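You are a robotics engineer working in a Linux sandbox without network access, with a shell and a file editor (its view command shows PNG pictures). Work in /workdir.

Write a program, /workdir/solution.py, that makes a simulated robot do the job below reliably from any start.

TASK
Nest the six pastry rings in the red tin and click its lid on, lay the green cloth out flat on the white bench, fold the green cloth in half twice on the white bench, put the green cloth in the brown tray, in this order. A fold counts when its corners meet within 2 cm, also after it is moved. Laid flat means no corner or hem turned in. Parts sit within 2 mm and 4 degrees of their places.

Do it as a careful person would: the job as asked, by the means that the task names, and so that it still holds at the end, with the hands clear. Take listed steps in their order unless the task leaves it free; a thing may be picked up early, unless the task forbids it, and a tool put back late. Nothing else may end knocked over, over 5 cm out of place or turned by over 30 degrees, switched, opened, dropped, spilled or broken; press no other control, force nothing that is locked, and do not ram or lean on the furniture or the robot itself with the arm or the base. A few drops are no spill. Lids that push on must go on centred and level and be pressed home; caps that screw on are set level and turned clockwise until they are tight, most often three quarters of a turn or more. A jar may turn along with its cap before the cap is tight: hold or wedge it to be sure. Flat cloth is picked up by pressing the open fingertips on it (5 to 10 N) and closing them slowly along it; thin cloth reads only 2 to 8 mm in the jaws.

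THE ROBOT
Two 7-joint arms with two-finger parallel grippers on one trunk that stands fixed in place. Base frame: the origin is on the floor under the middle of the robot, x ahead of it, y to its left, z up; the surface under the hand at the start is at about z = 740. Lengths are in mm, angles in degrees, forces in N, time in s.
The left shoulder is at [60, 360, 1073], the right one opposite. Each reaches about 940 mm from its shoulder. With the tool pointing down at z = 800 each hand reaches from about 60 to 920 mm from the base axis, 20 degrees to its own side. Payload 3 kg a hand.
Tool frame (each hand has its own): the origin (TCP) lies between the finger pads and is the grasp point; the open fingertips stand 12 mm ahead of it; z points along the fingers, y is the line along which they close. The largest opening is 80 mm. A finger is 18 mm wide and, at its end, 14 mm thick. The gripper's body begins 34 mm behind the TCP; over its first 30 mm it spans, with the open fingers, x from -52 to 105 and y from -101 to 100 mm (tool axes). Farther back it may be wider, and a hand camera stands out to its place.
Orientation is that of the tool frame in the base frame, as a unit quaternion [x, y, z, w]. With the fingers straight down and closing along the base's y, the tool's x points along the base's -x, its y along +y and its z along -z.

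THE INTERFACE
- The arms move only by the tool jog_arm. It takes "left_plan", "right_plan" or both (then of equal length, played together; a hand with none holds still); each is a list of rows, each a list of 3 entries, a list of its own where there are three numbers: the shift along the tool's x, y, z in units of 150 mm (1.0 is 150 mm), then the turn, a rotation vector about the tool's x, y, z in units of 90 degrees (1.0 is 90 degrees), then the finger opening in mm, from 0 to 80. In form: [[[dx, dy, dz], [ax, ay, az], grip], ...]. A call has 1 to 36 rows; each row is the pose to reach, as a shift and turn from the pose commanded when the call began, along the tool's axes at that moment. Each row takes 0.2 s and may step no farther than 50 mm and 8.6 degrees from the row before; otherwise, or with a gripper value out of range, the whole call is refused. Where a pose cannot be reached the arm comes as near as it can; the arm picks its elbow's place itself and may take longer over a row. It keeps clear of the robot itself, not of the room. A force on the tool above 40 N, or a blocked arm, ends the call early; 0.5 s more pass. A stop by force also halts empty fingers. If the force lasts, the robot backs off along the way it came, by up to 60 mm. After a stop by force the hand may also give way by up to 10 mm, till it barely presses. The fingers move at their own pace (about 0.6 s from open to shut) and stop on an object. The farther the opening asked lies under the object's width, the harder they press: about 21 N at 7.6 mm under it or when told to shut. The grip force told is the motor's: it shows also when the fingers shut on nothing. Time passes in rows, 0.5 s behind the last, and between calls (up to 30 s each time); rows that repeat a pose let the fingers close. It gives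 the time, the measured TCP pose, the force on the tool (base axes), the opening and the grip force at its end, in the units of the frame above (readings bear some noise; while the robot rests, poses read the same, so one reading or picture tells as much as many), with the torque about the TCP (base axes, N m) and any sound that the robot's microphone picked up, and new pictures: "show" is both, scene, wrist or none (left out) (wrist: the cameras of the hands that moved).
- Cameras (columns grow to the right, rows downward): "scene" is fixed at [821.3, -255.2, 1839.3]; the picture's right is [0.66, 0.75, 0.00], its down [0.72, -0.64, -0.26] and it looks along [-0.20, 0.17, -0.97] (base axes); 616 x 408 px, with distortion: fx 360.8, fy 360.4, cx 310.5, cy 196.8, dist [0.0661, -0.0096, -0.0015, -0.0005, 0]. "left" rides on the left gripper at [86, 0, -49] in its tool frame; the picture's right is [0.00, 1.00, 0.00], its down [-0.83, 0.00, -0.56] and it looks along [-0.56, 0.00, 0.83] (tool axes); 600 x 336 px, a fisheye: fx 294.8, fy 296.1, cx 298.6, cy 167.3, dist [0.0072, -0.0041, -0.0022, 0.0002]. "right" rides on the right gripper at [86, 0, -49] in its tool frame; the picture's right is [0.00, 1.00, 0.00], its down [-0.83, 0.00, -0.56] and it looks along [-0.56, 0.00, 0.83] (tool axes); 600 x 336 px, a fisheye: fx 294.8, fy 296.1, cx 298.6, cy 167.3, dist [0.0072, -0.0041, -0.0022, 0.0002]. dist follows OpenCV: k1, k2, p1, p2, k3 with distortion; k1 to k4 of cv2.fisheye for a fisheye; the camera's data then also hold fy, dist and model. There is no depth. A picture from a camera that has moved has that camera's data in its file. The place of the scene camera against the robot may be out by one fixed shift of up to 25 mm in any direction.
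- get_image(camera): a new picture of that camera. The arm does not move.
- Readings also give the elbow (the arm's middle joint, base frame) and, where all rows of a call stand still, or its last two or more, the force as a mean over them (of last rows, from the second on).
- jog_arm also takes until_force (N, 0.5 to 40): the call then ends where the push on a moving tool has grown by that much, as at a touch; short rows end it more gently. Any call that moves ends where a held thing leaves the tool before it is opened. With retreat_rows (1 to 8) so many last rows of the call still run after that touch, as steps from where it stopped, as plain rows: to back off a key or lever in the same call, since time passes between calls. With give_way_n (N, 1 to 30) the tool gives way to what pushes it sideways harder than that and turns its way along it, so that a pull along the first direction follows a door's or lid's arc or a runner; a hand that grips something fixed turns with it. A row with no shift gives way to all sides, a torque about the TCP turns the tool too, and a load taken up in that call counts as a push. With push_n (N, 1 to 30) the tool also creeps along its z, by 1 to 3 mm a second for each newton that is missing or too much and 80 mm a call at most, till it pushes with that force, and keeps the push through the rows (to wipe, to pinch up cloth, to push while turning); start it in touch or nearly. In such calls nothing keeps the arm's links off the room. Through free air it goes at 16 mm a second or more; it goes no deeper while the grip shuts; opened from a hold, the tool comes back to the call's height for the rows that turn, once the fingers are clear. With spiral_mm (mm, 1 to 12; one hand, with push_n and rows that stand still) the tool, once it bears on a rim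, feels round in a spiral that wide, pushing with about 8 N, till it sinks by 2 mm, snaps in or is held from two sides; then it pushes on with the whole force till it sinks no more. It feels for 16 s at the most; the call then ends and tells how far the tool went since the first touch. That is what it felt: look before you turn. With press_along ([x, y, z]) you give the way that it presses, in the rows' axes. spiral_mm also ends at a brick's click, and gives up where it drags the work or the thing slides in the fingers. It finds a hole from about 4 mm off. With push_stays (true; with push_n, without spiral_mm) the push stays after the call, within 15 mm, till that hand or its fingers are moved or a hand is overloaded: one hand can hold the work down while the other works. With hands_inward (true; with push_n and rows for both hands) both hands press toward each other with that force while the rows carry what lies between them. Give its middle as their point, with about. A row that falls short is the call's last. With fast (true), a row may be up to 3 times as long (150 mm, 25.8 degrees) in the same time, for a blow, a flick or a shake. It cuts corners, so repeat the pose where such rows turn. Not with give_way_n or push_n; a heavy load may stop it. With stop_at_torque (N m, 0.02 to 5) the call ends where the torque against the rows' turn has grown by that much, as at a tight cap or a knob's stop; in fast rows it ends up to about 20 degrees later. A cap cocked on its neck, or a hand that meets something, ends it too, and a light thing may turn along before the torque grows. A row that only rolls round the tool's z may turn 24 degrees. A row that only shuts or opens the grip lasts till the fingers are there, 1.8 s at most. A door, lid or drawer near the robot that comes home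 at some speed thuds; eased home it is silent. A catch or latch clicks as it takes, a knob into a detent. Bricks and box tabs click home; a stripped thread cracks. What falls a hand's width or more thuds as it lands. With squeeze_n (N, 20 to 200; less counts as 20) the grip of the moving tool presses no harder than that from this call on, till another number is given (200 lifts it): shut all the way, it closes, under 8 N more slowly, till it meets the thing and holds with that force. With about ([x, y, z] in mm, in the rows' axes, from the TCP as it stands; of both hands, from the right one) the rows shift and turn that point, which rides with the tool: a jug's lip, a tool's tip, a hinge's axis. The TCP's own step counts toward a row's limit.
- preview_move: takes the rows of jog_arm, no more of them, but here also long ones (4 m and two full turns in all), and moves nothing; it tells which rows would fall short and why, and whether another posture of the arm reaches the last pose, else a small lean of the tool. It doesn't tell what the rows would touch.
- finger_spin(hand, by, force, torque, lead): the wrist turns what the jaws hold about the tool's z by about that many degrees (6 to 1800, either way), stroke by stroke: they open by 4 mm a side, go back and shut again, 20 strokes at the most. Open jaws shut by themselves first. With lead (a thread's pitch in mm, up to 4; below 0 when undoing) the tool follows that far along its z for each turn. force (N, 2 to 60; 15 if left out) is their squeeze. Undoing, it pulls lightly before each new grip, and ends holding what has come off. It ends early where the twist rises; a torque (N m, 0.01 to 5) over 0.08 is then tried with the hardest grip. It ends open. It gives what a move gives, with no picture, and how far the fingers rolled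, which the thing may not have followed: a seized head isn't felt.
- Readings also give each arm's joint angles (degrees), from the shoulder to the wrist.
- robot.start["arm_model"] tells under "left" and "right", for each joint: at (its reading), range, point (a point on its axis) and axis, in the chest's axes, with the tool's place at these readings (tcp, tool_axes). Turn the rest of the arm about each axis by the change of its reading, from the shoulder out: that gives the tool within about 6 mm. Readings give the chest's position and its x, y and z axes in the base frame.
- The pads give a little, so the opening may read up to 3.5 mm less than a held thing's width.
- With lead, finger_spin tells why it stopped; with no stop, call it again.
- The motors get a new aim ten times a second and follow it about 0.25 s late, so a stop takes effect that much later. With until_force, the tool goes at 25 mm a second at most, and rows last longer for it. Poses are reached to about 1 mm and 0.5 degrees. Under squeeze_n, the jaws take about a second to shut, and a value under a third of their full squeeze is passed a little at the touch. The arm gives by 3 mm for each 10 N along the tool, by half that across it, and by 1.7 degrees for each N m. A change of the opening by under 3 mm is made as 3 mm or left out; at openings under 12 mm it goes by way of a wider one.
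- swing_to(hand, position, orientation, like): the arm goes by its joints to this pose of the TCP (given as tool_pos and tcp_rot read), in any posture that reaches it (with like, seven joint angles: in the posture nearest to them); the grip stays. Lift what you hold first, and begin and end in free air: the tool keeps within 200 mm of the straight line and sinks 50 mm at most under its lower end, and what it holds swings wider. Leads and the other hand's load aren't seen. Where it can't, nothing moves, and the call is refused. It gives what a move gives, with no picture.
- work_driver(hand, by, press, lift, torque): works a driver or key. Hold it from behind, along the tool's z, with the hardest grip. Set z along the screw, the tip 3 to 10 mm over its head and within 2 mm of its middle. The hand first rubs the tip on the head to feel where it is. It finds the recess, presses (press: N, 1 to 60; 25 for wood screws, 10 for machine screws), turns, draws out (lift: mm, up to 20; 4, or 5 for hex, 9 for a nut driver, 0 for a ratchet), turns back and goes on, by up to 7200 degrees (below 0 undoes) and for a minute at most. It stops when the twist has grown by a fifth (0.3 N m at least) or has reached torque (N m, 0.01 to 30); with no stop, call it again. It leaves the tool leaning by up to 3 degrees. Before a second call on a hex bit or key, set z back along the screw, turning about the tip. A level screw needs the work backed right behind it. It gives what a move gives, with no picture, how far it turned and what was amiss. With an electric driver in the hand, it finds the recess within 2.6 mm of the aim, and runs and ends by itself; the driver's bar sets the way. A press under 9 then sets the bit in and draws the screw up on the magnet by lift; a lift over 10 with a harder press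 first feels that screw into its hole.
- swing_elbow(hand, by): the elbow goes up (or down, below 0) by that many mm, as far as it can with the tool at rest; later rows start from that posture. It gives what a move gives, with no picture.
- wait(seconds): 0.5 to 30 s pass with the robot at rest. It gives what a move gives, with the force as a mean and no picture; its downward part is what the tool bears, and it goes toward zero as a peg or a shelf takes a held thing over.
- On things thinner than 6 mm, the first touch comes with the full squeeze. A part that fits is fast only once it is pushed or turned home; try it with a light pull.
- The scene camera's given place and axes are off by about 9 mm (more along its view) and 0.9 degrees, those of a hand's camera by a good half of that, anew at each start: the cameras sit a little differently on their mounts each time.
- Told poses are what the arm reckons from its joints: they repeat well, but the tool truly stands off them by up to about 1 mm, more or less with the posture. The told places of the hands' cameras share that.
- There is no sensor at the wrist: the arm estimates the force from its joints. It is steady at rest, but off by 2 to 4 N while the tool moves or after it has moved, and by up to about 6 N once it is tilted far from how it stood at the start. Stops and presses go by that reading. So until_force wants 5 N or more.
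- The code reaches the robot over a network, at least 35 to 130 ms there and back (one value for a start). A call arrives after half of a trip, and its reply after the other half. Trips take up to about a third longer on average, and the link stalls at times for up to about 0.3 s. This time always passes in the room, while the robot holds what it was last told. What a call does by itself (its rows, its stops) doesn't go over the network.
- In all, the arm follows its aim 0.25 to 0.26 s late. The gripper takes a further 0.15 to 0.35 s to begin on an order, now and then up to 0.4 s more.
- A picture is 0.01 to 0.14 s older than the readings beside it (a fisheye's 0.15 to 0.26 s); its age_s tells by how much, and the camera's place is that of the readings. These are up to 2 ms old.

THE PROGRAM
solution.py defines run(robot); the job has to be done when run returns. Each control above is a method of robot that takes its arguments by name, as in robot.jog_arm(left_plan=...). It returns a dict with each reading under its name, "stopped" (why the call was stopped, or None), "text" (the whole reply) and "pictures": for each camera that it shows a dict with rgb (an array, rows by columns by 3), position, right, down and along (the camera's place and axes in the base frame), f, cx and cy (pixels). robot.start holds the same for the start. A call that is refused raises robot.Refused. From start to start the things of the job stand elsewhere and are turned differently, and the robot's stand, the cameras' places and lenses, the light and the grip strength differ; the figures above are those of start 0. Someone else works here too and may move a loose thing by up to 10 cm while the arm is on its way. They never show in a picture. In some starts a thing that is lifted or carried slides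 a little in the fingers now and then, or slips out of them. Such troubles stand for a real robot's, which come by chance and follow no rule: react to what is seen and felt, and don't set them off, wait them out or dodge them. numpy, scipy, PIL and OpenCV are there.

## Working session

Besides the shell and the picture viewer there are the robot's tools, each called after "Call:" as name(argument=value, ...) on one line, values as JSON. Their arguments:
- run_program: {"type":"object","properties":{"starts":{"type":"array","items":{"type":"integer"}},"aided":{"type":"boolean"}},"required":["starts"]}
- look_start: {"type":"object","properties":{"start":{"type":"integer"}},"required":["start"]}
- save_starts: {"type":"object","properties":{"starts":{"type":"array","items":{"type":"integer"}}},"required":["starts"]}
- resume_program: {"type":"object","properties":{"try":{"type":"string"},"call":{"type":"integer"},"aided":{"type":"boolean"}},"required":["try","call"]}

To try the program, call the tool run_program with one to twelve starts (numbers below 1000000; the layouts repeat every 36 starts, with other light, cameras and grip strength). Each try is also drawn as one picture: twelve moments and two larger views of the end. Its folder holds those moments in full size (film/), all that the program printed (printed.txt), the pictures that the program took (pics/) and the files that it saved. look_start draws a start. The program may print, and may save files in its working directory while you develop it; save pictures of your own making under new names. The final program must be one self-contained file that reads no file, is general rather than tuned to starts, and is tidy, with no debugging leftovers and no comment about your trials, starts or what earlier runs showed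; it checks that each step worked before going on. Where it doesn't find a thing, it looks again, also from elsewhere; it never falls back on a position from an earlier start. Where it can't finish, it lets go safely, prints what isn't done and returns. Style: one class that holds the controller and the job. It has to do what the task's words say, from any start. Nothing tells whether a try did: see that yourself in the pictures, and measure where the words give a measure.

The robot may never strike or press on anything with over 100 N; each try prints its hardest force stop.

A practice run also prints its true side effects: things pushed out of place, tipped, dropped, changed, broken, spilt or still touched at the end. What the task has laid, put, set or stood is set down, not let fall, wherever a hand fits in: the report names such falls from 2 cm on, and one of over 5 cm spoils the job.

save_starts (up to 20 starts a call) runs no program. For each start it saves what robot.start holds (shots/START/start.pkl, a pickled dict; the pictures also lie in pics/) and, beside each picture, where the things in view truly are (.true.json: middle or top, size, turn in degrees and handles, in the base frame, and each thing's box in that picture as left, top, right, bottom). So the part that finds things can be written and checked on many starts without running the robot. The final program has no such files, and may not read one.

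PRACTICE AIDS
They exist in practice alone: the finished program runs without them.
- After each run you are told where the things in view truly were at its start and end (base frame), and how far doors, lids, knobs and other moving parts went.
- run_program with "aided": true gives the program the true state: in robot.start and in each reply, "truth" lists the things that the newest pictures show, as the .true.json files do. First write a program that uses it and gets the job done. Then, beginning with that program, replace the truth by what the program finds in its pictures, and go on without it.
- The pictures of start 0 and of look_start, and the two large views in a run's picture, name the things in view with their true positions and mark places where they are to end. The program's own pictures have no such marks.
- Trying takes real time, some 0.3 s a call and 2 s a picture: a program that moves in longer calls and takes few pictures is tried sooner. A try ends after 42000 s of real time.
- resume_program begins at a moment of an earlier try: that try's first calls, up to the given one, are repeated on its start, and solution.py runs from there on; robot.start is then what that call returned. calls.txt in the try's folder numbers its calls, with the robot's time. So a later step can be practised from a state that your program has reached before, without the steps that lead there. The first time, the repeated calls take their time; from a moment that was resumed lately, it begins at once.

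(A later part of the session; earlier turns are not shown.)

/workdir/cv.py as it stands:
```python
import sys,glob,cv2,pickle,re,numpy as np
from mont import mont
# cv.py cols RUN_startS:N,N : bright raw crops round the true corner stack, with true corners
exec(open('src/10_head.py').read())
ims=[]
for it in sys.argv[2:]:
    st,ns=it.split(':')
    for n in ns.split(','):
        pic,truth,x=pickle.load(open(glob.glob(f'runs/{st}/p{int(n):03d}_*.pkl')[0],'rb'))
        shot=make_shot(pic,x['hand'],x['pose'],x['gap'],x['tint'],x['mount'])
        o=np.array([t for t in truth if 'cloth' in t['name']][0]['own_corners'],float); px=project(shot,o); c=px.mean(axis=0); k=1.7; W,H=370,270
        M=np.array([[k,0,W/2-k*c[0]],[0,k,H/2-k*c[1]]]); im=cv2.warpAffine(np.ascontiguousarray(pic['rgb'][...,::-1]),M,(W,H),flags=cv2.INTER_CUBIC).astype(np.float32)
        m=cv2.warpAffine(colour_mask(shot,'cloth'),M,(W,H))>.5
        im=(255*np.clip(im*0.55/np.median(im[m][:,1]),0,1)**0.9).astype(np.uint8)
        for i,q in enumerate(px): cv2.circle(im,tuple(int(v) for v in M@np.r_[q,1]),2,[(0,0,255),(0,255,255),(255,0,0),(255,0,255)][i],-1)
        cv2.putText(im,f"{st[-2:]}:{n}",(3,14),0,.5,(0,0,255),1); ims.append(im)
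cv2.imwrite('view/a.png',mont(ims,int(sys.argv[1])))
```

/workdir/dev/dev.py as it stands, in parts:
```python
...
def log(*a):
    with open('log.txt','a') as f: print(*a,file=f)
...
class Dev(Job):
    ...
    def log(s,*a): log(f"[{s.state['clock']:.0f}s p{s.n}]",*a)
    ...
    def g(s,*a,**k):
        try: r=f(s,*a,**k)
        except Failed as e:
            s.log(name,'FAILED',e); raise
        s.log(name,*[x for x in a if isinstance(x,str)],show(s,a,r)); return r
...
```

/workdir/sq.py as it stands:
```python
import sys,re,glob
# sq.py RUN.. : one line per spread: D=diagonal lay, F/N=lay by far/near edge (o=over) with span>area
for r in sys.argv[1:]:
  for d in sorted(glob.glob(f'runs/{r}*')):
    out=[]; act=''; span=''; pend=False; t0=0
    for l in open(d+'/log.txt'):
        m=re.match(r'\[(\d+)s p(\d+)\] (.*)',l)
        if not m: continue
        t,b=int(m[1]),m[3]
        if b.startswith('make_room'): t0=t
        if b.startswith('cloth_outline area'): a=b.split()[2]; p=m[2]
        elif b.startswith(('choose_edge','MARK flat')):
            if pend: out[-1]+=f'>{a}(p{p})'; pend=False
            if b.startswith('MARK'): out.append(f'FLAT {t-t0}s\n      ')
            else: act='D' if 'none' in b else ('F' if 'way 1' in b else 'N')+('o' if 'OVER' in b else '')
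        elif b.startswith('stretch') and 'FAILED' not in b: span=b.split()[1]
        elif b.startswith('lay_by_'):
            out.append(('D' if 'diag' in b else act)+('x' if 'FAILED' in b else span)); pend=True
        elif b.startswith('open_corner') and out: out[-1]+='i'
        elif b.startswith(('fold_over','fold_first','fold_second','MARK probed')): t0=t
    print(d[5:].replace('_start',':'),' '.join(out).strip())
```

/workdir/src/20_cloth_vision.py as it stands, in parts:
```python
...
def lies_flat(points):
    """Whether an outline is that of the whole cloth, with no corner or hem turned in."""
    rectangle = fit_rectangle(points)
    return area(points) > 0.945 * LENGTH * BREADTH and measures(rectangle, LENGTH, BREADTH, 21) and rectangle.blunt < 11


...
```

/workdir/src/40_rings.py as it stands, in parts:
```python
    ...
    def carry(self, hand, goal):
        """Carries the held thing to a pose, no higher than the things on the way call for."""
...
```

View /workdir/view/a.png

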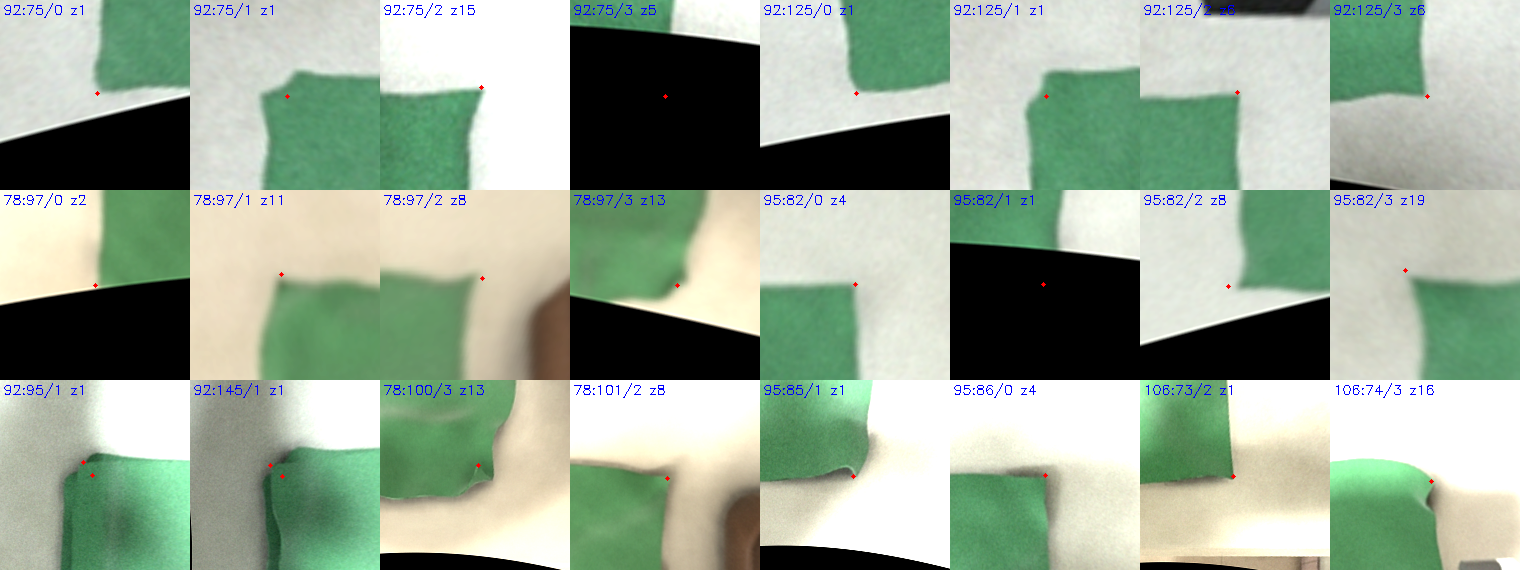

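```bash
cd /workdir; cat > /tmp/sp.py <<'E'
import sys,re,glob,numpy as np
def nums(s): return np.array([float(v) for v in re.findall(r'-?\d+\.?\d*',s)])
rows=[]
for d in sorted(glob.glob('runs/103*')+glob.glob('runs/107*')):
    L=open(d+'/log.txt').read().split('\n'); cur=None; pend=None
    for i,l in enumerate(L):
        if 'cloth_outline area' in l: a=int(l.split()[4]); own=nums(L[i+2].split('nn')[0]).reshape(-1,3); cs=[nums(c) for c in re.findall(r'\((.*?)\)',l)]
        if 'choose_edge' in l or 'MARK flat' in l:
            if pend: rows.append((pend[0],pend[1],pend[2]+f' > {a}')); pend=None
            if 'way' in l: v=nums(l.split('choose_edge')[1]); cur=dict(tips=v[:4].reshape(2,2),own=own,a=a,cs=cs,p={})
            else: cur=None
        if cur and '] pinch ' in l: cur['p'][l.split()[3]]=(nums(l.split('[')[2])[:2],l.split()[-1])
        if cur and '] stretch' in l and 'FAIL' not in l:
            S=int(l.split()[3]); g=l.split()[5:7]; t=''
            k=[np.argmin(np.linalg.norm(cur['own'][:,:2]-q,axis=1)) for q in cur['tips']]; T=cur['own'][k,:2]; u=(T[1]-T[0]); n=np.linalg.norm(u); u/=n
            for j,h in enumerate(('left','right')):
                w=u*(1-2*j); c=min(cur['cs'],key=lambda c:np.linalg.norm(c[:2]-cur['tips'][j]))
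                p=cur['p'].get(h); t+=f" | own{k[j]} a{c[2]:3.0f} b{c[3]:2.0f} tip{(cur['tips'][j]-T[j])@w:+3.0f} in {'--' if p is None else int((p[0]-T[j])@w):>3} g{g[j]}"
            pend=(cur['a']<115,S,f"{d[-2:]} S{S} len{n:.0f}{t}"); cur=None
for r in sorted(rows):
    if r[0]: print(r[2])
E
python3 /tmp/sp.py
```

```text
78 S346 len361 | own0 a111 b 2 tip-48 in -28 g3.2 | own3 a 29 b27 tip -5 in  23 g2.9 > 157
45 S357 len399 | own0 a 80 b 2 tip -6 in  17 g2.4 | own3 a 69 b14 tip-18 in  11 g3.8 > 130
43 S371 len403 | own0 a 20 b 0 tip +5 in  34 g3.8 | own3 a126 b 2 tip-16 in   3 g2.2 > 149
95 S384 len426 | own3 a 89 b 4 tip -2 in  18 g2.3 | own0 a 31 b19 tip +2 in  -- g2.6 > 150
57 S386 len454 | own0 a 39 b16 tip +6 in  37 g3.4 | own3 a124 b 3 tip +1 in  21 g2.2 > 159
77 S387 len418 | own0 a 18 b 0 tip-10 in  24 g2.6 | own3 a117 b 3 tip-10 in  14 g3.0 > 151
72 S393 len451 | own3 a143 b 7 tip -2 in  19 g2.6 | own0 a 36 b13 tip +6 in  37 g2.9 > 157
96 S395 len449 | own3 a107 b 6 tip-12 in  16 g2.4 | own0 a 47 b 8 tip +5 in  38 g4.0 > 157
65 S396 len461 | own2 a 53 b 4 tip +2 in  -- g3.5 | own1 a 84 b 7 tip +2 in  24 g2.2 > 163
77 S398 len451 | own0 a 67 b 6 tip -7 in  25 g3.4 | own3 a 94 b 3 tip +1 in  20 g1.9 > 163
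72 S400 len456 | own3 a 96 b 1 tip -1 in  24 g2.3 | own0 a 30 b32 tip +2 in  36 g2.3 > 145
44 S401 len457 | own0 a 52 b 7 tip +5 in  -- g2.6 | own3 a127 b 4 tip -9 in  12 g2.2 > 152
92 S401 len463 | own1 a111 b 2 tip -7 in  20 g2.4 | own2 a 30 b18 tip +7 in  -- g3.0 > 159
36 S402 len477 | own1 a 92 b 6 tip +3 in  31 g3.0 | own2 a 32 b 8 tip -5 in  33 g2.6 > 149
76 S402 len466 | own1 a 97 b 3 tip +0 in  17 g2.6 | own2 a 93 b 6 tip +2 in  25 g2.6 > 158
t3 S405 len416 | own1 a 94 b 6 tip +1 in  23 g2.3 | own2 a 76 b 5 tip -9 in  23 g2.0 > 168
96 S406 len452 | own3 a103 b 7 tip -2 in  19 g2.4 | own0 a 38 b13 tip-12 in  20 g2.4 > 151
49 S408 len476 | own3 a 95 b 3 tip -0 in  20 g2.4 | own0 a 19 b 0 tip+10 in  -- g3.6 > 163
76 S409 len434 | own0 a 83 b 5 tip +1 in  21 g2.6 | own3 a 53 b 9 tip +2 in  -- g3.0 > 151
87 S409 len453 | own2 a 22 b 0 tip -5 in  -- g10.1 | own1 a119 b 3 tip -9 in  13 g2.2 > 153
06 S410 len452 | own1 a105 b 4 tip -5 in  10 g2.6 | own2 a 30 b19 tip -6 in  25 g2.9 > 159
49 S411 len465 | own1 a 93 b 3 tip +1 in  24 g2.4 | own2 a 43 b 5 tip -4 in  27 g3.2 > 155
78 S411 len462 | own0 a 29 b14 tip -7 in  -- g2.5 | own3 a132 b 2 tip -4 in  16 g2.2 > 163
43 S412 len460 | own3 a104 b 6 tip-13 in  14 g2.6 | own0 a 36 b 7 tip -2 in  -- g2.9 > 159
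06 S413 len463 | own2 a 97 b 2 tip -4 in  21 g2.9 | own1 a 79 b 7 tip -5 in  22 g2.2 > 170
84 S413 len445 | own3 a 87 b 2 tip -5 in  21 g2.0 | own0 a 83 b 6 tip -3 in  25 g3.8 > 133
90 S413 len463 | own1 a 55 b 2 tip -5 in  29 g2.5 | own2 a 89 b 4 tip +0 in  22 g2.8 > 167
65 S414 len465 | own0 a 92 b 3 tip +2 in  22 g2.6 | own3 a 26 b23 tip -6 in  -- g2.4 > 165
76 S414 len475 | own0 a 35 b18 tip -8 in  25 g2.6 | own3 a 90 b 3 tip -1 in  20 g2.2 > 166
84 S414 len461 | own3 a 87 b 3 tip -8 in  15 g2.2 | own0 a 31 b12 tip-10 in  22 g3.0 > 154
79 S417 len462 | own1 a 25 b 0 tip-10 in  20 g2.9 | own2 a 88 b 4 tip -0 in  21 g2.7 > 165
38 S430 len473 | own3 a 92 b 1 tip -4 in  15 g2.1 | own0 a 39 b10 tip +5 in  -- g3.1 > 159
52 S430 len479 | own3 a 93 b 9 tip -4 in  18 g2.2 | own0 a 94 b 4 tip +3 in  26 g2.2 > 169
90 S430 len455 | own0 a 90 b 1 tip -9 in  13 g2.5 | own3 a 27 b20 tip -6 in  -- g2.8 > 166
36 S431 len409 | own2 a 90 b 5 tip +5 in  31 g2.9 | own1 a 42 b 5 tip-58 in -24 g3.5 > 142
68 S431 len465 | own1 a 42 b 8 tip -2 in  27 g3.5 | own2 a 89 b 4 tip -2 in  19 g2.8 > 164
87 S431 len472 | own3 a 89 b 2 tip -0 in  20 g2.4 | own0 a 32 b20 tip -4 in  -- g2.6 > 160
96 S431 len449 | own2 a 89 b 4 tip +0 in  23 g2.8 | own1 a 24 b 0 tip-16 in  15 g2.4 > 167
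45 S432 len390 | own0 a 14 b 0 tip-87 in  -- g4.3 | own3 a105 b 3 tip -2 in  29 g2.2 > 123
45 S432 len473 | own0 a 95 b 2 tip -1 in  23 g2.4 | own3 a 25 b 0 tip -2 in  29 g7.7 > 171
72 S432 len489 | own1 a 93 b 6 tip +4 in  27 g1.7 | own2 a 92 b 4 tip -0 in  23 g2.9 > 173
92 S432 len392 | own1 a 83 b 9 tip-67 in -38 g3.4 | own2 a 93 b 3 tip -3 in  25 g2.6 > 137
95 S432 len469 | own3 a 88 b 4 tip +0 in  23 g2.1 | own0 a  5 b 0 tip -9 in  -- g2.6 > 165
87 S563 len440 | own2 a 28 b20 tip +4 in  36 g3.5 | own1 a123 b 3 tip-16 in  39 g3.3 > 88
```

```bash
cd /workdir
grep -H VIEWS runs/107*/log.txt | sed -E 's/runs\/(107_start[0-9]+).*left \[([0-9]+), ([0-9]+), ([0-9]+)\].*/\1:\2,\3,\4/' | tr '\n' ' ' > /tmp/v.txt; cat /tmp/v.txt; sed -i 's/k=1.7; W,H=370,270/k=1.25; W,H=300,220/' cv.py; python3 cv.py 6 $(cat /tmp/v.txt)
```

```text
107_start106:102,103,104 107_start76:117,118,119 107_start78:129,130,131 107_start90:95,96,97 107_start90:141,142,143 107_start92:107,108,109 107_start92:157,158,159 107_start95:114,115,116 
```

View /workdir/view/a.png

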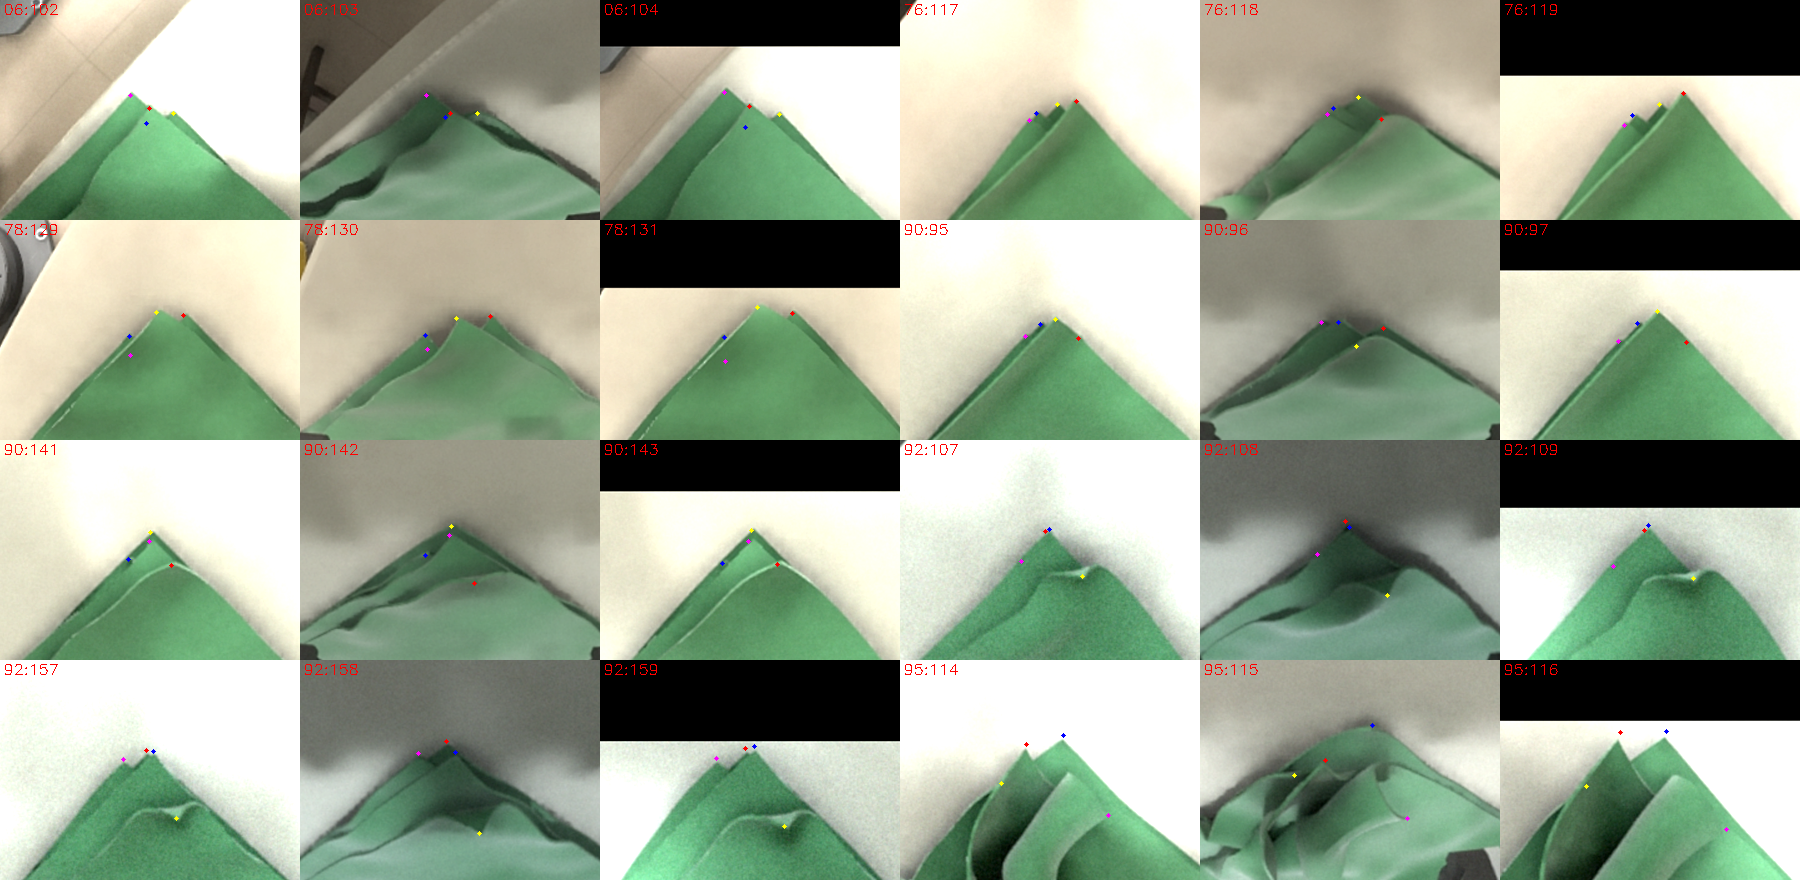

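```bash
cd /workdir && cat build.sh && wc -l src/*.py dev/*.py | tail -60 && cat src/10_head.py
```

```text
#!/bin/bash
cd /workdir
if [ -n "$1" ]; then cat src/[1-8]*.py dev/dev.py "$@" > solution.py; else cat src/*.py > solution.py; fi
python3 -m py_compile solution.py && date
    17 dev/bite.py
    22 dev/c1.py
    24 dev/c2.py
    61 dev/c3.py
     8 dev/c4.py
    19 dev/c5.py
     6 dev/c6.py
    12 dev/c7.py
   107 dev/cd.py
    33 dev/chain.py
    14 dev/cl.py
    19 dev/crease.py
    45 dev/dev.py
    23 dev/e1.py
    28 dev/e2.py
    13 dev/e3.py
    10 dev/e4.py
     8 dev/ed.py
    45 dev/f1.py
    59 dev/g0.py
     5 dev/g1.py
    30 dev/g2.py
    33 dev/g3.py
    32 dev/g4.py
     2 dev/g5.py
    51 dev/h0.py
    16 dev/h1.py
    17 dev/h2.py
    33 dev/k0.py
     2 dev/k1.py
    29 dev/kin.py
    31 dev/mock.py
    16 dev/off.py
    15 dev/p1.py
    28 dev/p2.py
     2 dev/r4.py
    16 dev/s1.py
    12 dev/t1.py
    25 dev/t10.py
    15 dev/t11.py
    26 dev/t12.py
    29 dev/t2.py
    39 dev/t3.py
    22 dev/t4.py
    16 dev/t5.py
    25 dev/t6.py
    20 dev/t7.py
    11 dev/t8.py
    23 dev/t9.py
    33 dev/y0.py
    24 dev/y1.py
     8 dev/y2.py
     8 dev/y3.py
    17 dev/y4.py
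    50 dev/z0.py
     9 dev/z1.py
    10 dev/z2.py
    20 dev/z3.py
    27 dev/z4.py
  3496 total
"""Nest the pastry rings, close the tin, then spread, fold and stow the cloth.

Lengths are in mm and angles in degrees, in the robot's base frame.  A pose is
[x, y, z, yaw, tilt, roll]: all angles zero is the tool pointing down with its
camera on the robot's side, and a positive tilt raises the camera's side.
"""
from collections import namedtuple
from contextlib import suppress
from itertools import combinations
from types import SimpleNamespace

import cv2
import numpy as np
from scipy.ndimage import gaussian_filter1d, minimum_filter1d
from scipy.optimize import least_squares
from scipy.spatial.transform import Rotation

LEFT, RIGHT = "left", "right"
HANDS = (LEFT, RIGHT)
SIDE = {LEFT: 1, RIGHT: -1}
OTHER = {LEFT: RIGHT, RIGHT: LEFT}
DOWN = np.diag([-1.0, 1.0, -1.0])
UP = np.array([0.0, 0.0, 1.0])

BENCH_Z = 740.0
TIP = 12.0                  # fingertips ahead of the TCP
CAMERA = np.array([86.0, 0.0, -49.0])       # a hand's camera, in its tool frame
TILTS = (0, 10, 19, 27)     # a leaning hand reaches farther
TIN_FLOOR = 3.0
LID_SEAT = 10.0             # the closed lid's lower edge above the bench
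KNOB_TOP = 49.0
KNOB = 22.0
PATIENCE = 3000.0           # s, after which no new attempt at the cloth is begun
DEEPEST = 555.0             # how far beyond the bench's near edge a hand stays clear of the wall
SAFE_Z = 880.0              # a hand at this height clears all that lies on the bench

LENGTH, BREADTH = 490.0, 350.0      # of the cloth
DIAGONAL = float(np.hypot(LENGTH, BREADTH))
PRESS_Z = BENCH_Z + TIP     # the TCP when the fingertips touch the bench
CORNER_GRIPS = ((34.0, 46.0), (42.0, 60.0), (56.0, 76.0))   # distances from a corner's tip, and openings
CORNER_DEPTH, CORNER_OPENING = CORNER_GRIPS[0]
INSET = CORNER_DEPTH / np.sqrt(2)       # how far a pinch at a corner is from its hems
RUN_UP = 95.0               # how far the hands go while the end of a hanging cloth lands
LEAST_GAP = 1.3             # between fingers that hold cloth
RIDGE, RIDGE_OPENING = 48.0, 64.0   # a ridge for a fold is pinched up so far from the hem, with this opening
CURLS = (12.0, 3.0)         # for each fold, what the cloth's curl below the fingers adds when it is ironed open
HEM_Y = 90.0                # where the open end of the halved cloth is to lie
# For each fold its stages: how far short of their end and how high the hands go, then how widely they look.
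PAGE_TURNS = (((((175, 246), (165, 150)), 80), (((108, 118), (48, 58)), 45), (((14, 24),), 45), (((0, 14),), 0)),
              ((((163, 34), (96, 72), (38, 44)), 45), (((6, 24),), 45), (((0, 20),), 0)))
SCOOP_PIN = (28.0, 30.0)    # where the folded cloth is pinned, from its far side and from its right side
TRAY = (320.0, 250.0)
TRAY_FLOOR_Z, TRAY_RIM_Z = BENCH_Z + 4, BENCH_Z + 30

CELL = 2.0                  # maps of the bench: rows along x, columns along y
MAP_ORIGIN = np.array([150.0, -760.0])
MAP_SHAPE = (460, 720)

# Hue range and least saturation of each colour, after white balance.
COLOURS = {
    "teal": (168, 205, 0.25), "pink": (322, 352, 0.22), "orange": (11, 29, 0.42),
    "yellow": (33, 58, 0.30), "green": (90, 142, 0.17), "purple": (238, 300, 0.17),
    "red": (349, 372, 0.26), "brown": (0, 34, 0.19), "cloth": (115, 182, 0.14),
}
# Colour, radius and height of the round things; for the tin, of its red band.
ROUND = {
    "teal": ("teal", 11.4, 30.0), "pink": ("pink", 14.8, 30.0),
    "orange": ("orange", 18.3, 30.0), "yellow": ("yellow", 21.8, 30.0),
    "green": ("green", 25.3, 30.0), "purple": ("purple", 28.8, 30.0),
    "lid": ("red", 36.4, 28.4), "tin": ("red", 36.1, 10.3),
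}
RINGS = ("teal", "pink", "orange", "yellow", "green", "purple")

# Both hands at once: their middle, the heading of the line from the right hand to the left,
# their distance, how far each is turned toward the other, and how far both lean about the line.
Pair = namedtuple("Pair", "x y z line span left_toe right_toe pitch", defaults=(90.0, 90.0, 0.0))


class Failed(Exception):
    """A step of the job could not be done."""


# ---------------------------------------------------------------- geometry

def unit(v):
    v = np.asarray(v, float)
    return v / np.maximum(np.linalg.norm(v, axis=-1, keepdims=True), 1e-9)


def heading(v):
    return float(np.degrees(np.arctan2(v[1], v[0])))


def direction(angle):
    return np.array([np.cos(np.radians(angle)), np.sin(np.radians(angle))])


def across(v):
    """The plane vector v turned a quarter turn to the left."""
    return np.array([-v[1], v[0]])


def wrap(angle, period=360.0):
    return (angle + period / 2) % period - period / 2


def pose_at(xy, z, yaw=0.0, tilt=0.0, roll=0.0):
    return np.array([xy[0], xy[1], z, yaw, tilt, roll], float)


def raised(pose, z):
    return np.r_[pose[:2], z, pose[3:]]


def shifted(pose, by):
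    return pose + np.r_[by, np.zeros(6 - len(by))]


def tool_axes(pose):
    """The tool's axes in the base frame, as columns."""
    (sa, sb, sc), (ca, cb, cc) = np.sin(np.radians(pose[3:])), np.cos(np.radians(pose[3:]))
    return np.array([[ca * cb, ca * sb * sc - sa * cc, ca * sb * cc + sa * sc],
                     [sa * cb, sa * sb * sc + ca * cc, sa * sb * cc - ca * sc],
                     [-sb, cb * sc, cb * cc]]) @ DOWN


def turned(pose, pivot, angle):
    """A pose leaned by an angle about a level axis through its TCP."""
    turn = Rotation.from_rotvec(np.r_[pivot, 0.0] * angle, degrees=True).as_matrix()
    yaw, tilt, roll = Rotation.from_matrix(turn @ tool_axes(pose) @ DOWN).as_euler("ZYX", degrees=True)
    return np.r_[pose[:3], pose[3] + wrap(yaw - pose[3]), tilt, roll]


def underside(pose):
    """The height of the lowest corner of the gripper's body."""
    body = np.array([[x, y, -34.0] for x in (-52, 105) for y in (-100, 100)])
    return pose[2] + (body @ tool_axes(pose)[2]).min()


# ---------------------------------------------------------------- pictures

def lens_angle(shot, theta):
    k, t2 = shot.dist, theta * theta
    return theta * (1 + t2 * (k[0] + t2 * (k[1] + t2 * (k[2] + t2 * k[3]))))


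def project(shot, points):
    """Pixels at which a hand camera sees points."""
    local = (np.asarray(points, float) - shot.eye) @ shot.axes.T
    radial = np.maximum(np.hypot(local[..., 0], local[..., 1]), 1e-9)
    scale = lens_angle(shot, np.minimum(np.arctan2(radial, local[..., 2]), 1.6)) / radial
    return local[..., :2] * scale[..., None] * shot.focal + shot.centre


def unproject(shot, pixels, z):
    """Where the rays through pixels meet the level z."""
    plane = (np.asarray(pixels, float) - shot.centre) / shot.focal
    seen = np.maximum(np.linalg.norm(plane, axis=-1), 1e-9)
    theta = seen
    for _ in range(4):
        theta = theta + seen - lens_angle(shot, theta)
    rays = np.concatenate([plane * (np.sin(theta) / seen)[..., None],
                           np.cos(theta)[..., None]], axis=-1) @ shot.axes
    return shot.eye + rays * ((z - shot.eye[2]) / np.minimum(rays[..., 2:], -1e-3))


def sample(image, pixels, outside=0.0):
    """An image's values at pixels, interpolated."""
    flat = np.asarray(pixels, np.float32).reshape(-1, 2)
    rows = np.resize(flat, (-(-len(flat) // 512), 512, 2))
    values = cv2.remap(image, rows, None, cv2.INTER_LINEAR,
                       borderMode=cv2.BORDER_CONSTANT, borderValue=outside)
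    return values.ravel()[:len(flat)].reshape(np.shape(pixels)[:-1])


def correct_mount(shot, offset):
    """Applies a calibration: the mount's shift and turn, and how far blur moves an edge."""
    shot.eye = shot.told_eye + offset[:3] @ shot.told_axes
    shot.axes = Rotation.from_rotvec(offset[3:6], degrees=True).as_matrix() @ shot.told_axes
    shot.fringe = offset[6]


def bench_tint(rgb):
    """The colour cast of a picture that shows mostly bench."""
    pixels = rgb[20:240:4, 60:-60:4].reshape(-1, 3).astype(np.float32) + 1
    pixels = pixels[pixels.mean(axis=1) > np.percentile(pixels.mean(axis=1), 55)]
    return np.median(pixels / pixels.mean(axis=1, keepdims=True), axis=0)


def make_shot(picture, hand, pose, gap, tint, offset):
    """A hand camera's picture, white-balanced, with its geometry and blind spots."""
    rgb = cv2.GaussianBlur(picture["rgb"].astype(np.float32), (0, 0), 0.7) / tint
    hsv = cv2.cvtColor((rgb / 255).astype(np.float32), cv2.COLOR_RGB2HSV)
    light = (picture["rgb"] / (255 * tint)).astype(np.float32) ** 2.2
    shot = SimpleNamespace(
        purity=cv2.GaussianBlur(np.ptp(light, axis=2), (0, 0), 0.7) * 400,
        hand=hand, pose=pose, hue=hsv[..., 0], saturation=hsv[..., 1],
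        chroma=np.ptp(rgb, axis=2).astype(np.float32), grey=rgb.mean(axis=2).astype(np.float32),
        told_eye=np.array(picture["position"], float),
        told_axes=np.array([picture["right"], picture["down"], picture["along"]], float),
        focal=np.array([picture["f"], picture["fy"]]), dist=picture["dist"],
        centre=np.array([picture["cx"], picture["cy"]]), masks={}, lookups={})
    correct_mount(shot, offset)
    blind = np.zeros(shot.hue.shape, np.uint8)
    for side in (-1, 1):
        finger = np.array([[x, side * (gap / 2 + y), z] for x in (-11, 11)
                           for y, z in ((0, 13), (15, 13), (0, -14), (20, -6), (42, -34))])
        hull = cv2.convexHull(project(shot, pose[:3] + finger @ tool_axes(pose).T).astype(np.int32))
        cv2.fillConvexPoly(blind, hull, 1)
    blind = cv2.dilate(blind, np.ones((3, 3), np.uint8), iterations=5 if offset.any() else 16)
    rows, columns = np.indices(blind.shape)
    blind[np.hypot(columns - shot.centre[0], rows - shot.centre[1]) > 305] = 1
    shot.visible = (1 - blind).astype(np.float32)
    return shot


def colour_mask(shot, colour):
    if colour not in shot.masks:
        low, high, saturation = COLOURS[colour]
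        if colour in RINGS and shot.eye[2] > BENCH_Z + 200:     # from afar, thin walls look paler
            saturation *= 0.6
        mask = ((shot.hue - low) % 360 < high - low) & (shot.saturation > saturation)
        shot.masks[colour] = (mask & (shot.chroma > 5)).astype(np.float32)
    return shot.masks[colour]


def to_cells(xy):
    """Map pixels (column, row) of places on the bench."""
    return ((np.asarray(xy)[..., :2] - MAP_ORIGIN) / CELL)[..., ::-1]


def to_bench(cells):
    return np.asarray(cells, float)[..., ::-1] * CELL + MAP_ORIGIN


def map_of(shot, image, z=BENCH_Z + 2):
    """An image of a shot, laid out on the bench's map."""
    if z not in shot.lookups:
        xy = to_bench(np.indices(MAP_SHAPE)[::-1].transpose(1, 2, 0))
        shot.lookups[z] = project(shot, np.dstack([xy, np.full(MAP_SHAPE, z)])).astype(np.float32)
    return cv2.remap(image, shot.lookups[z], None, cv2.INTER_LINEAR)


def disc(size):
    return cv2.getStructuringElement(cv2.MORPH_ELLIPSE, (size, size))


# ---------------------------------------------------------------- round things

def label(name):
    return name + " ring" if name in RINGS else name


def width(name):
    """How wide a thing is where it is held."""
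    return KNOB if name == "lid" else 2 * ROUND[name][1]


def hold_height(name):
    """The TCP above the foot of a held thing."""
    return 47.0 if name == "lid" else 32.0


def close_views(grasp):
    """Poses above a grasp, to either side, from which the camera sees the thing's wall well."""
    axes = tool_axes(grasp)
    behind = np.linalg.norm((axes @ CAMERA)[:2])
    aside = np.sqrt(max(0.0, (84 + 1.2 * grasp[4]) ** 2 - behind ** 2))
    return [shifted(grasp, side * axes[:, 1] + 48 * UP) for side in {-aside, aside}]


def sight(shot, point):
    """The level direction in which a camera sees a point."""
    return unit((point - shot.eye) * [1, 1, 0])


def cross_bearings(shots, readings, point=None):
    """A vector, and the error along the line of sight that its readings in several shots share."""
    sights = [sight(shot, readings[0] if point is None else point) for shot in shots]
    terms = np.vstack([np.c_[np.eye(3), along] for along in sights])
    solution = np.linalg.lstsq(terms, np.ravel(readings), rcond=None)[0]
    return np.r_[solution[:2], readings[0][2]], solution[3]


def outline(shot, name, foot, axis=UP):
    """Points on a round thing's silhouette, from its foot, and their normals in the picture."""
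    _, radius, height = ROUND[name]
    first = unit(np.cross(axis, [0.3, 1.0, 0.7]))
    angles = np.linspace(0, 2 * np.pi, 64, endpoint=False)[:, None]
    radial = np.cos(angles) * first + np.sin(angles) * np.cross(axis, first)
    view = shot.eye - foot
    along = view @ axis
    facing = radial @ view > radius
    on_foot = facing if along > 0 else ~facing
    on_top = ~facing if along > height else facing
    if 0 < along <= height:
        on_foot = on_top = facing
    if name == "tin":
        on_top = np.zeros_like(facing)
    nested = name in RINGS and abs(foot[2] - BENCH_Z - TIN_FLOOR) < 1e-6
    if nested:                              # the tin hides the lower part of the wall
        on_foot = np.zeros_like(facing)
    points = [radial[on_foot] * radius, radial[on_top] * radius + axis * height]
    tangents = [np.cross(axis, radial[on_foot]), np.cross(axis, radial[on_top])]
    level = view - along * axis
    if np.linalg.norm(level) > radius + 1:
        cosine = radius / np.linalg.norm(level)
        steps = np.arange(17.5 if nested else 2.5, height - 1, 3.0)[:, None]
        for side in (-1, 1):
            edge = cosine * unit(level) + side * np.sqrt(1 - cosine ** 2) * np.cross(axis, unit(level))
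            points.append(edge * radius + steps * axis)
            tangents.append(np.tile(axis, (len(steps), 1)))
    points, tangents = np.vstack(points), np.vstack(tangents)
    pixels = project(shot, foot + points)
    normals = unit(project(shot, foot + points + 0.2 * tangents) - pixels)[:, ::-1] * [1, -1]
    outward = pixels - project(shot, foot + axis * height / 2)
    return points, normals * np.sign((normals * outward).sum(axis=1))[:, None]


def find_edges(shot, name, foot, axis=UP, reach=4.0):
    """Pairs a thing's silhouette with the edges of its colour in the picture."""
    points, normals = outline(shot, name, foot, axis)
    if len(points) < 8:
        return SimpleNamespace(points=points[:0], normals=normals[:0], pixels=normals[:0], seen=0)
    pixels = project(shot, foot + points)
    steps = np.arange(-reach - 3, reach + 3.1, 0.5)
    lines = pixels[:, None] + steps[:, None] * normals[:, None]
    seen = sample(shot.visible, lines[:, [len(steps) // 2 - 6, len(steps) // 2 + 6]]).min(axis=1) > 0.9
    total = np.cumsum(sample(colour_mask(shot, ROUND[name][0]), lines), axis=1)
    drop = (2 * total[:, 4:-4] - total[:, :-8] - total[:, 8:]) / 4
    best = np.argmax(drop - 0.02 * np.abs(steps[4:-4]), axis=1)
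    rows = np.arange(len(points))
    chroma = sample(shot.purity, lines)
    window = np.clip(best[:, None] + np.arange(-1, 9), 0, len(steps) - 2)
    fall = np.maximum(chroma[rows[:, None], window] - chroma[rows[:, None], window + 1], 0) ** 2
    shift = ((steps[window] + 0.25) * fall).sum(axis=1) / np.maximum(fall.sum(axis=1), 1e-6)
    found = pixels + shift[:, None] * normals
    good = seen & (drop[rows, best] > 0.5) & (fall.sum(axis=1) > 0.02) & (sample(shot.visible, found) > 0.9)
    return SimpleNamespace(points=points[good], normals=normals[good], pixels=found[good],
                           seen=int(seen.sum()))


def edge_errors(shot, edges, foot, turn=None):
    points = edges.points if turn is None else edges.points @ turn.T
    return ((project(shot, foot + points) - edges.pixels) * edges.normals).sum(axis=1) + shot.fringe


def fit_round(shot, name, foot, shifts=np.eye(3)[:2], axis=UP, hinges=(), reaches=(6, 3, 2)):
    """Fits a round thing's silhouette; it may shift along `shifts` and turn about `hinges`."""
    foot, count = np.array(foot, float), len(shifts)
    hinges = np.reshape(hinges, (-1, 3))
    # The last unknown swells the silhouette: light and shade move a colour's edge a little.
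    stiffness = np.r_[np.full(count + len(hinges), 0.03), 4.0 if count == 3 or name == "tin" else 0.8]

    def turn(x):
        return Rotation.from_rotvec(x[count:-1] @ hinges, degrees=True).as_matrix()

    def errors(x):
        return np.r_[edge_errors(shot, edges, foot + x[:count] @ shifts, turn(x)) + x[-1], stiffness * x]

    for reach in reaches:
        edges = find_edges(shot, name, foot, axis, reach)
        if len(edges.points) < 10:
            return SimpleNamespace(foot=foot, axis=axis, match=0.0, count=0)
        result = least_squares(errors, np.zeros(len(stiffness)), loss="soft_l1", f_scale=0.4, max_nfev=15)
        foot, axis = foot + result.x[:count] @ shifts, turn(result.x) @ axis
    pixel = np.linalg.norm(foot - shot.eye) / shot.focal[0]
    close = int((np.abs(result.fun[:len(edges.points)]) < max(1.1, 0.55 / pixel)).sum())
    match = close / max(edges.seen, 24) if abs(result.x[-1]) < 1.3 + 0.7 / pixel else 0.0
    return SimpleNamespace(foot=foot, axis=axis, match=match, count=close)


def detect_round(shot, name, z=BENCH_Z):
    """Fits of an upright round thing at the patches of its colour, the best first."""
    colour, radius, height = ROUND[name]
    mask = colour_mask(shot, colour)
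    patches = cv2.dilate((mask * shot.visible).astype(np.uint8), np.ones((3, 3), np.uint8))
    _, _, stats, centres = cv2.connectedComponentsWithStats(patches)
    span = np.linspace(-1, 1, 21) * (radius + 15)
    grid = np.stack(np.meshgrid(span, span, [0.0]), axis=-1).reshape(-1, 3)
    fits = []
    for index in 1 + np.argsort(-stats[1:, cv2.CC_STAT_AREA])[:5]:
        guess = np.r_[unproject(shot, centres[index], z + height / 2)[:2], z]
        if stats[index, cv2.CC_STAT_AREA] < 30 or np.linalg.norm(guess - shot.eye) > 850:
            continue
        points, normals = outline(shot, name, guess)
        if len(points) < 8:
            continue
        pixels = project(shot, guess + grid[:, None] + points[::2])
        margin = max(1.2, 0.6 * (span[1] - span[0]) * shot.focal[0] / np.linalg.norm(guess - shot.eye))
        score = (sample(mask, pixels - margin * normals[::2])
                 * (1 - sample(mask, pixels + margin * normals[::2], 1.0))).sum(axis=1)
        fit = fit_round(shot, name, guess + grid[np.argmax(score)], reaches=(3 * margin + 2, 3, 2))
        if name == "tin" and sample(mask, project(shot, fit.foot + 20 * UP)) > 0.5:
            continue
        if fit.match > 0.45:
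            fits.append(fit)
    return sorted(fits, key=lambda fit: -fit.match)


def best_supported(fits):
    """Of fits from several pictures, the one that most agree with; None if there are none."""
    return max(fits, default=None, key=lambda fit: fit.match + sum(
        other.match * other.count for other in fits if np.linalg.norm(other.foot - fit.foot) < 20))


def detect_lying(shot, name):
    """The best fit of a ring that lies on its side, or None."""
    colour, radius, height = ROUND[name]
    mask = (colour_mask(shot, colour) * shot.visible).astype(np.uint8)
    _, _, stats, centres = cv2.connectedComponentsWithStats(cv2.dilate(mask, np.ones((5, 5), np.uint8)))
    fits = []
    for index in 1 + np.argsort(-stats[1:, cv2.CC_STAT_AREA])[:2]:
        middle = unproject(shot, centres[index], BENCH_Z + radius)
        if stats[index, cv2.CC_STAT_AREA] > 80 and np.linalg.norm(middle - shot.eye) < 600:
            for angle in range(0, 180, 20):
                axis = np.r_[direction(angle), 0.0]
                fits.append(fit_round(shot, name, middle - axis * height / 2, axis=axis, hinges=[UP],
                                      reaches=(12, 6, 3, 2)))
    return max((fit for fit in fits if fit.match > 0.65), key=lambda fit: fit.match, default=None)


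def hide_round(shot, name, foot, axis):
    """Marks what a round thing covers in a picture as not visible."""
    hull = cv2.convexHull(project(shot, foot + outline(shot, name, foot, axis)[0]).astype(np.int32))
    cv2.fillConvexPoly(shot.visible, hull, 0.0)
    cv2.polylines(shot.visible, [hull], True, 0.0, 5)


def adjust_mounts(shots, places, offsets):
    """Refines the cameras' mounts and the things' places together, from many views."""
    names, hands = list(places), sorted({shot.hand for shot in shots})
    prior = np.tile([0.1] * 3 + [1.0] * 4, len(hands))
    x = np.r_[np.ravel([offsets[hand] for hand in hands]), np.ravel([places[n][:2] for n in names])]

    def unpack(x):
        mounts = dict(zip(hands, x[:len(prior)].reshape(-1, 7)))
        for shot in shots:
            correct_mount(shot, mounts[shot.hand])
        return mounts, {n: np.r_[xy, BENCH_Z] for n, xy in zip(names, x[len(prior):].reshape(-1, 2))}

    def errors(x):
        feet = unpack(x)[1]
        return np.concatenate([edge_errors(shot, edges, feet[name]) for shot, name, edges in pairs]
                              + [prior * x[:len(prior)], 0.01 * (x - first)])

    for slack in (25, 6):
        feet, pairs, first = unpack(x)[1], [], x.copy()
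        for shot in shots:
            for name in names:
                fit = fit_round(shot, name, feet[name], reaches=(12, 4, 2))
                if fit.match > 0.6 and name != "tin" and np.linalg.norm(fit.foot - feet[name]) < slack:
                    pairs.append((shot, name, find_edges(shot, name, fit.foot, reach=2)))
        result = least_squares(errors, x, loss="soft_l1", f_scale=0.5, max_nfev=30, x_scale="jac")
        x = result.x
    return unpack(x)
```

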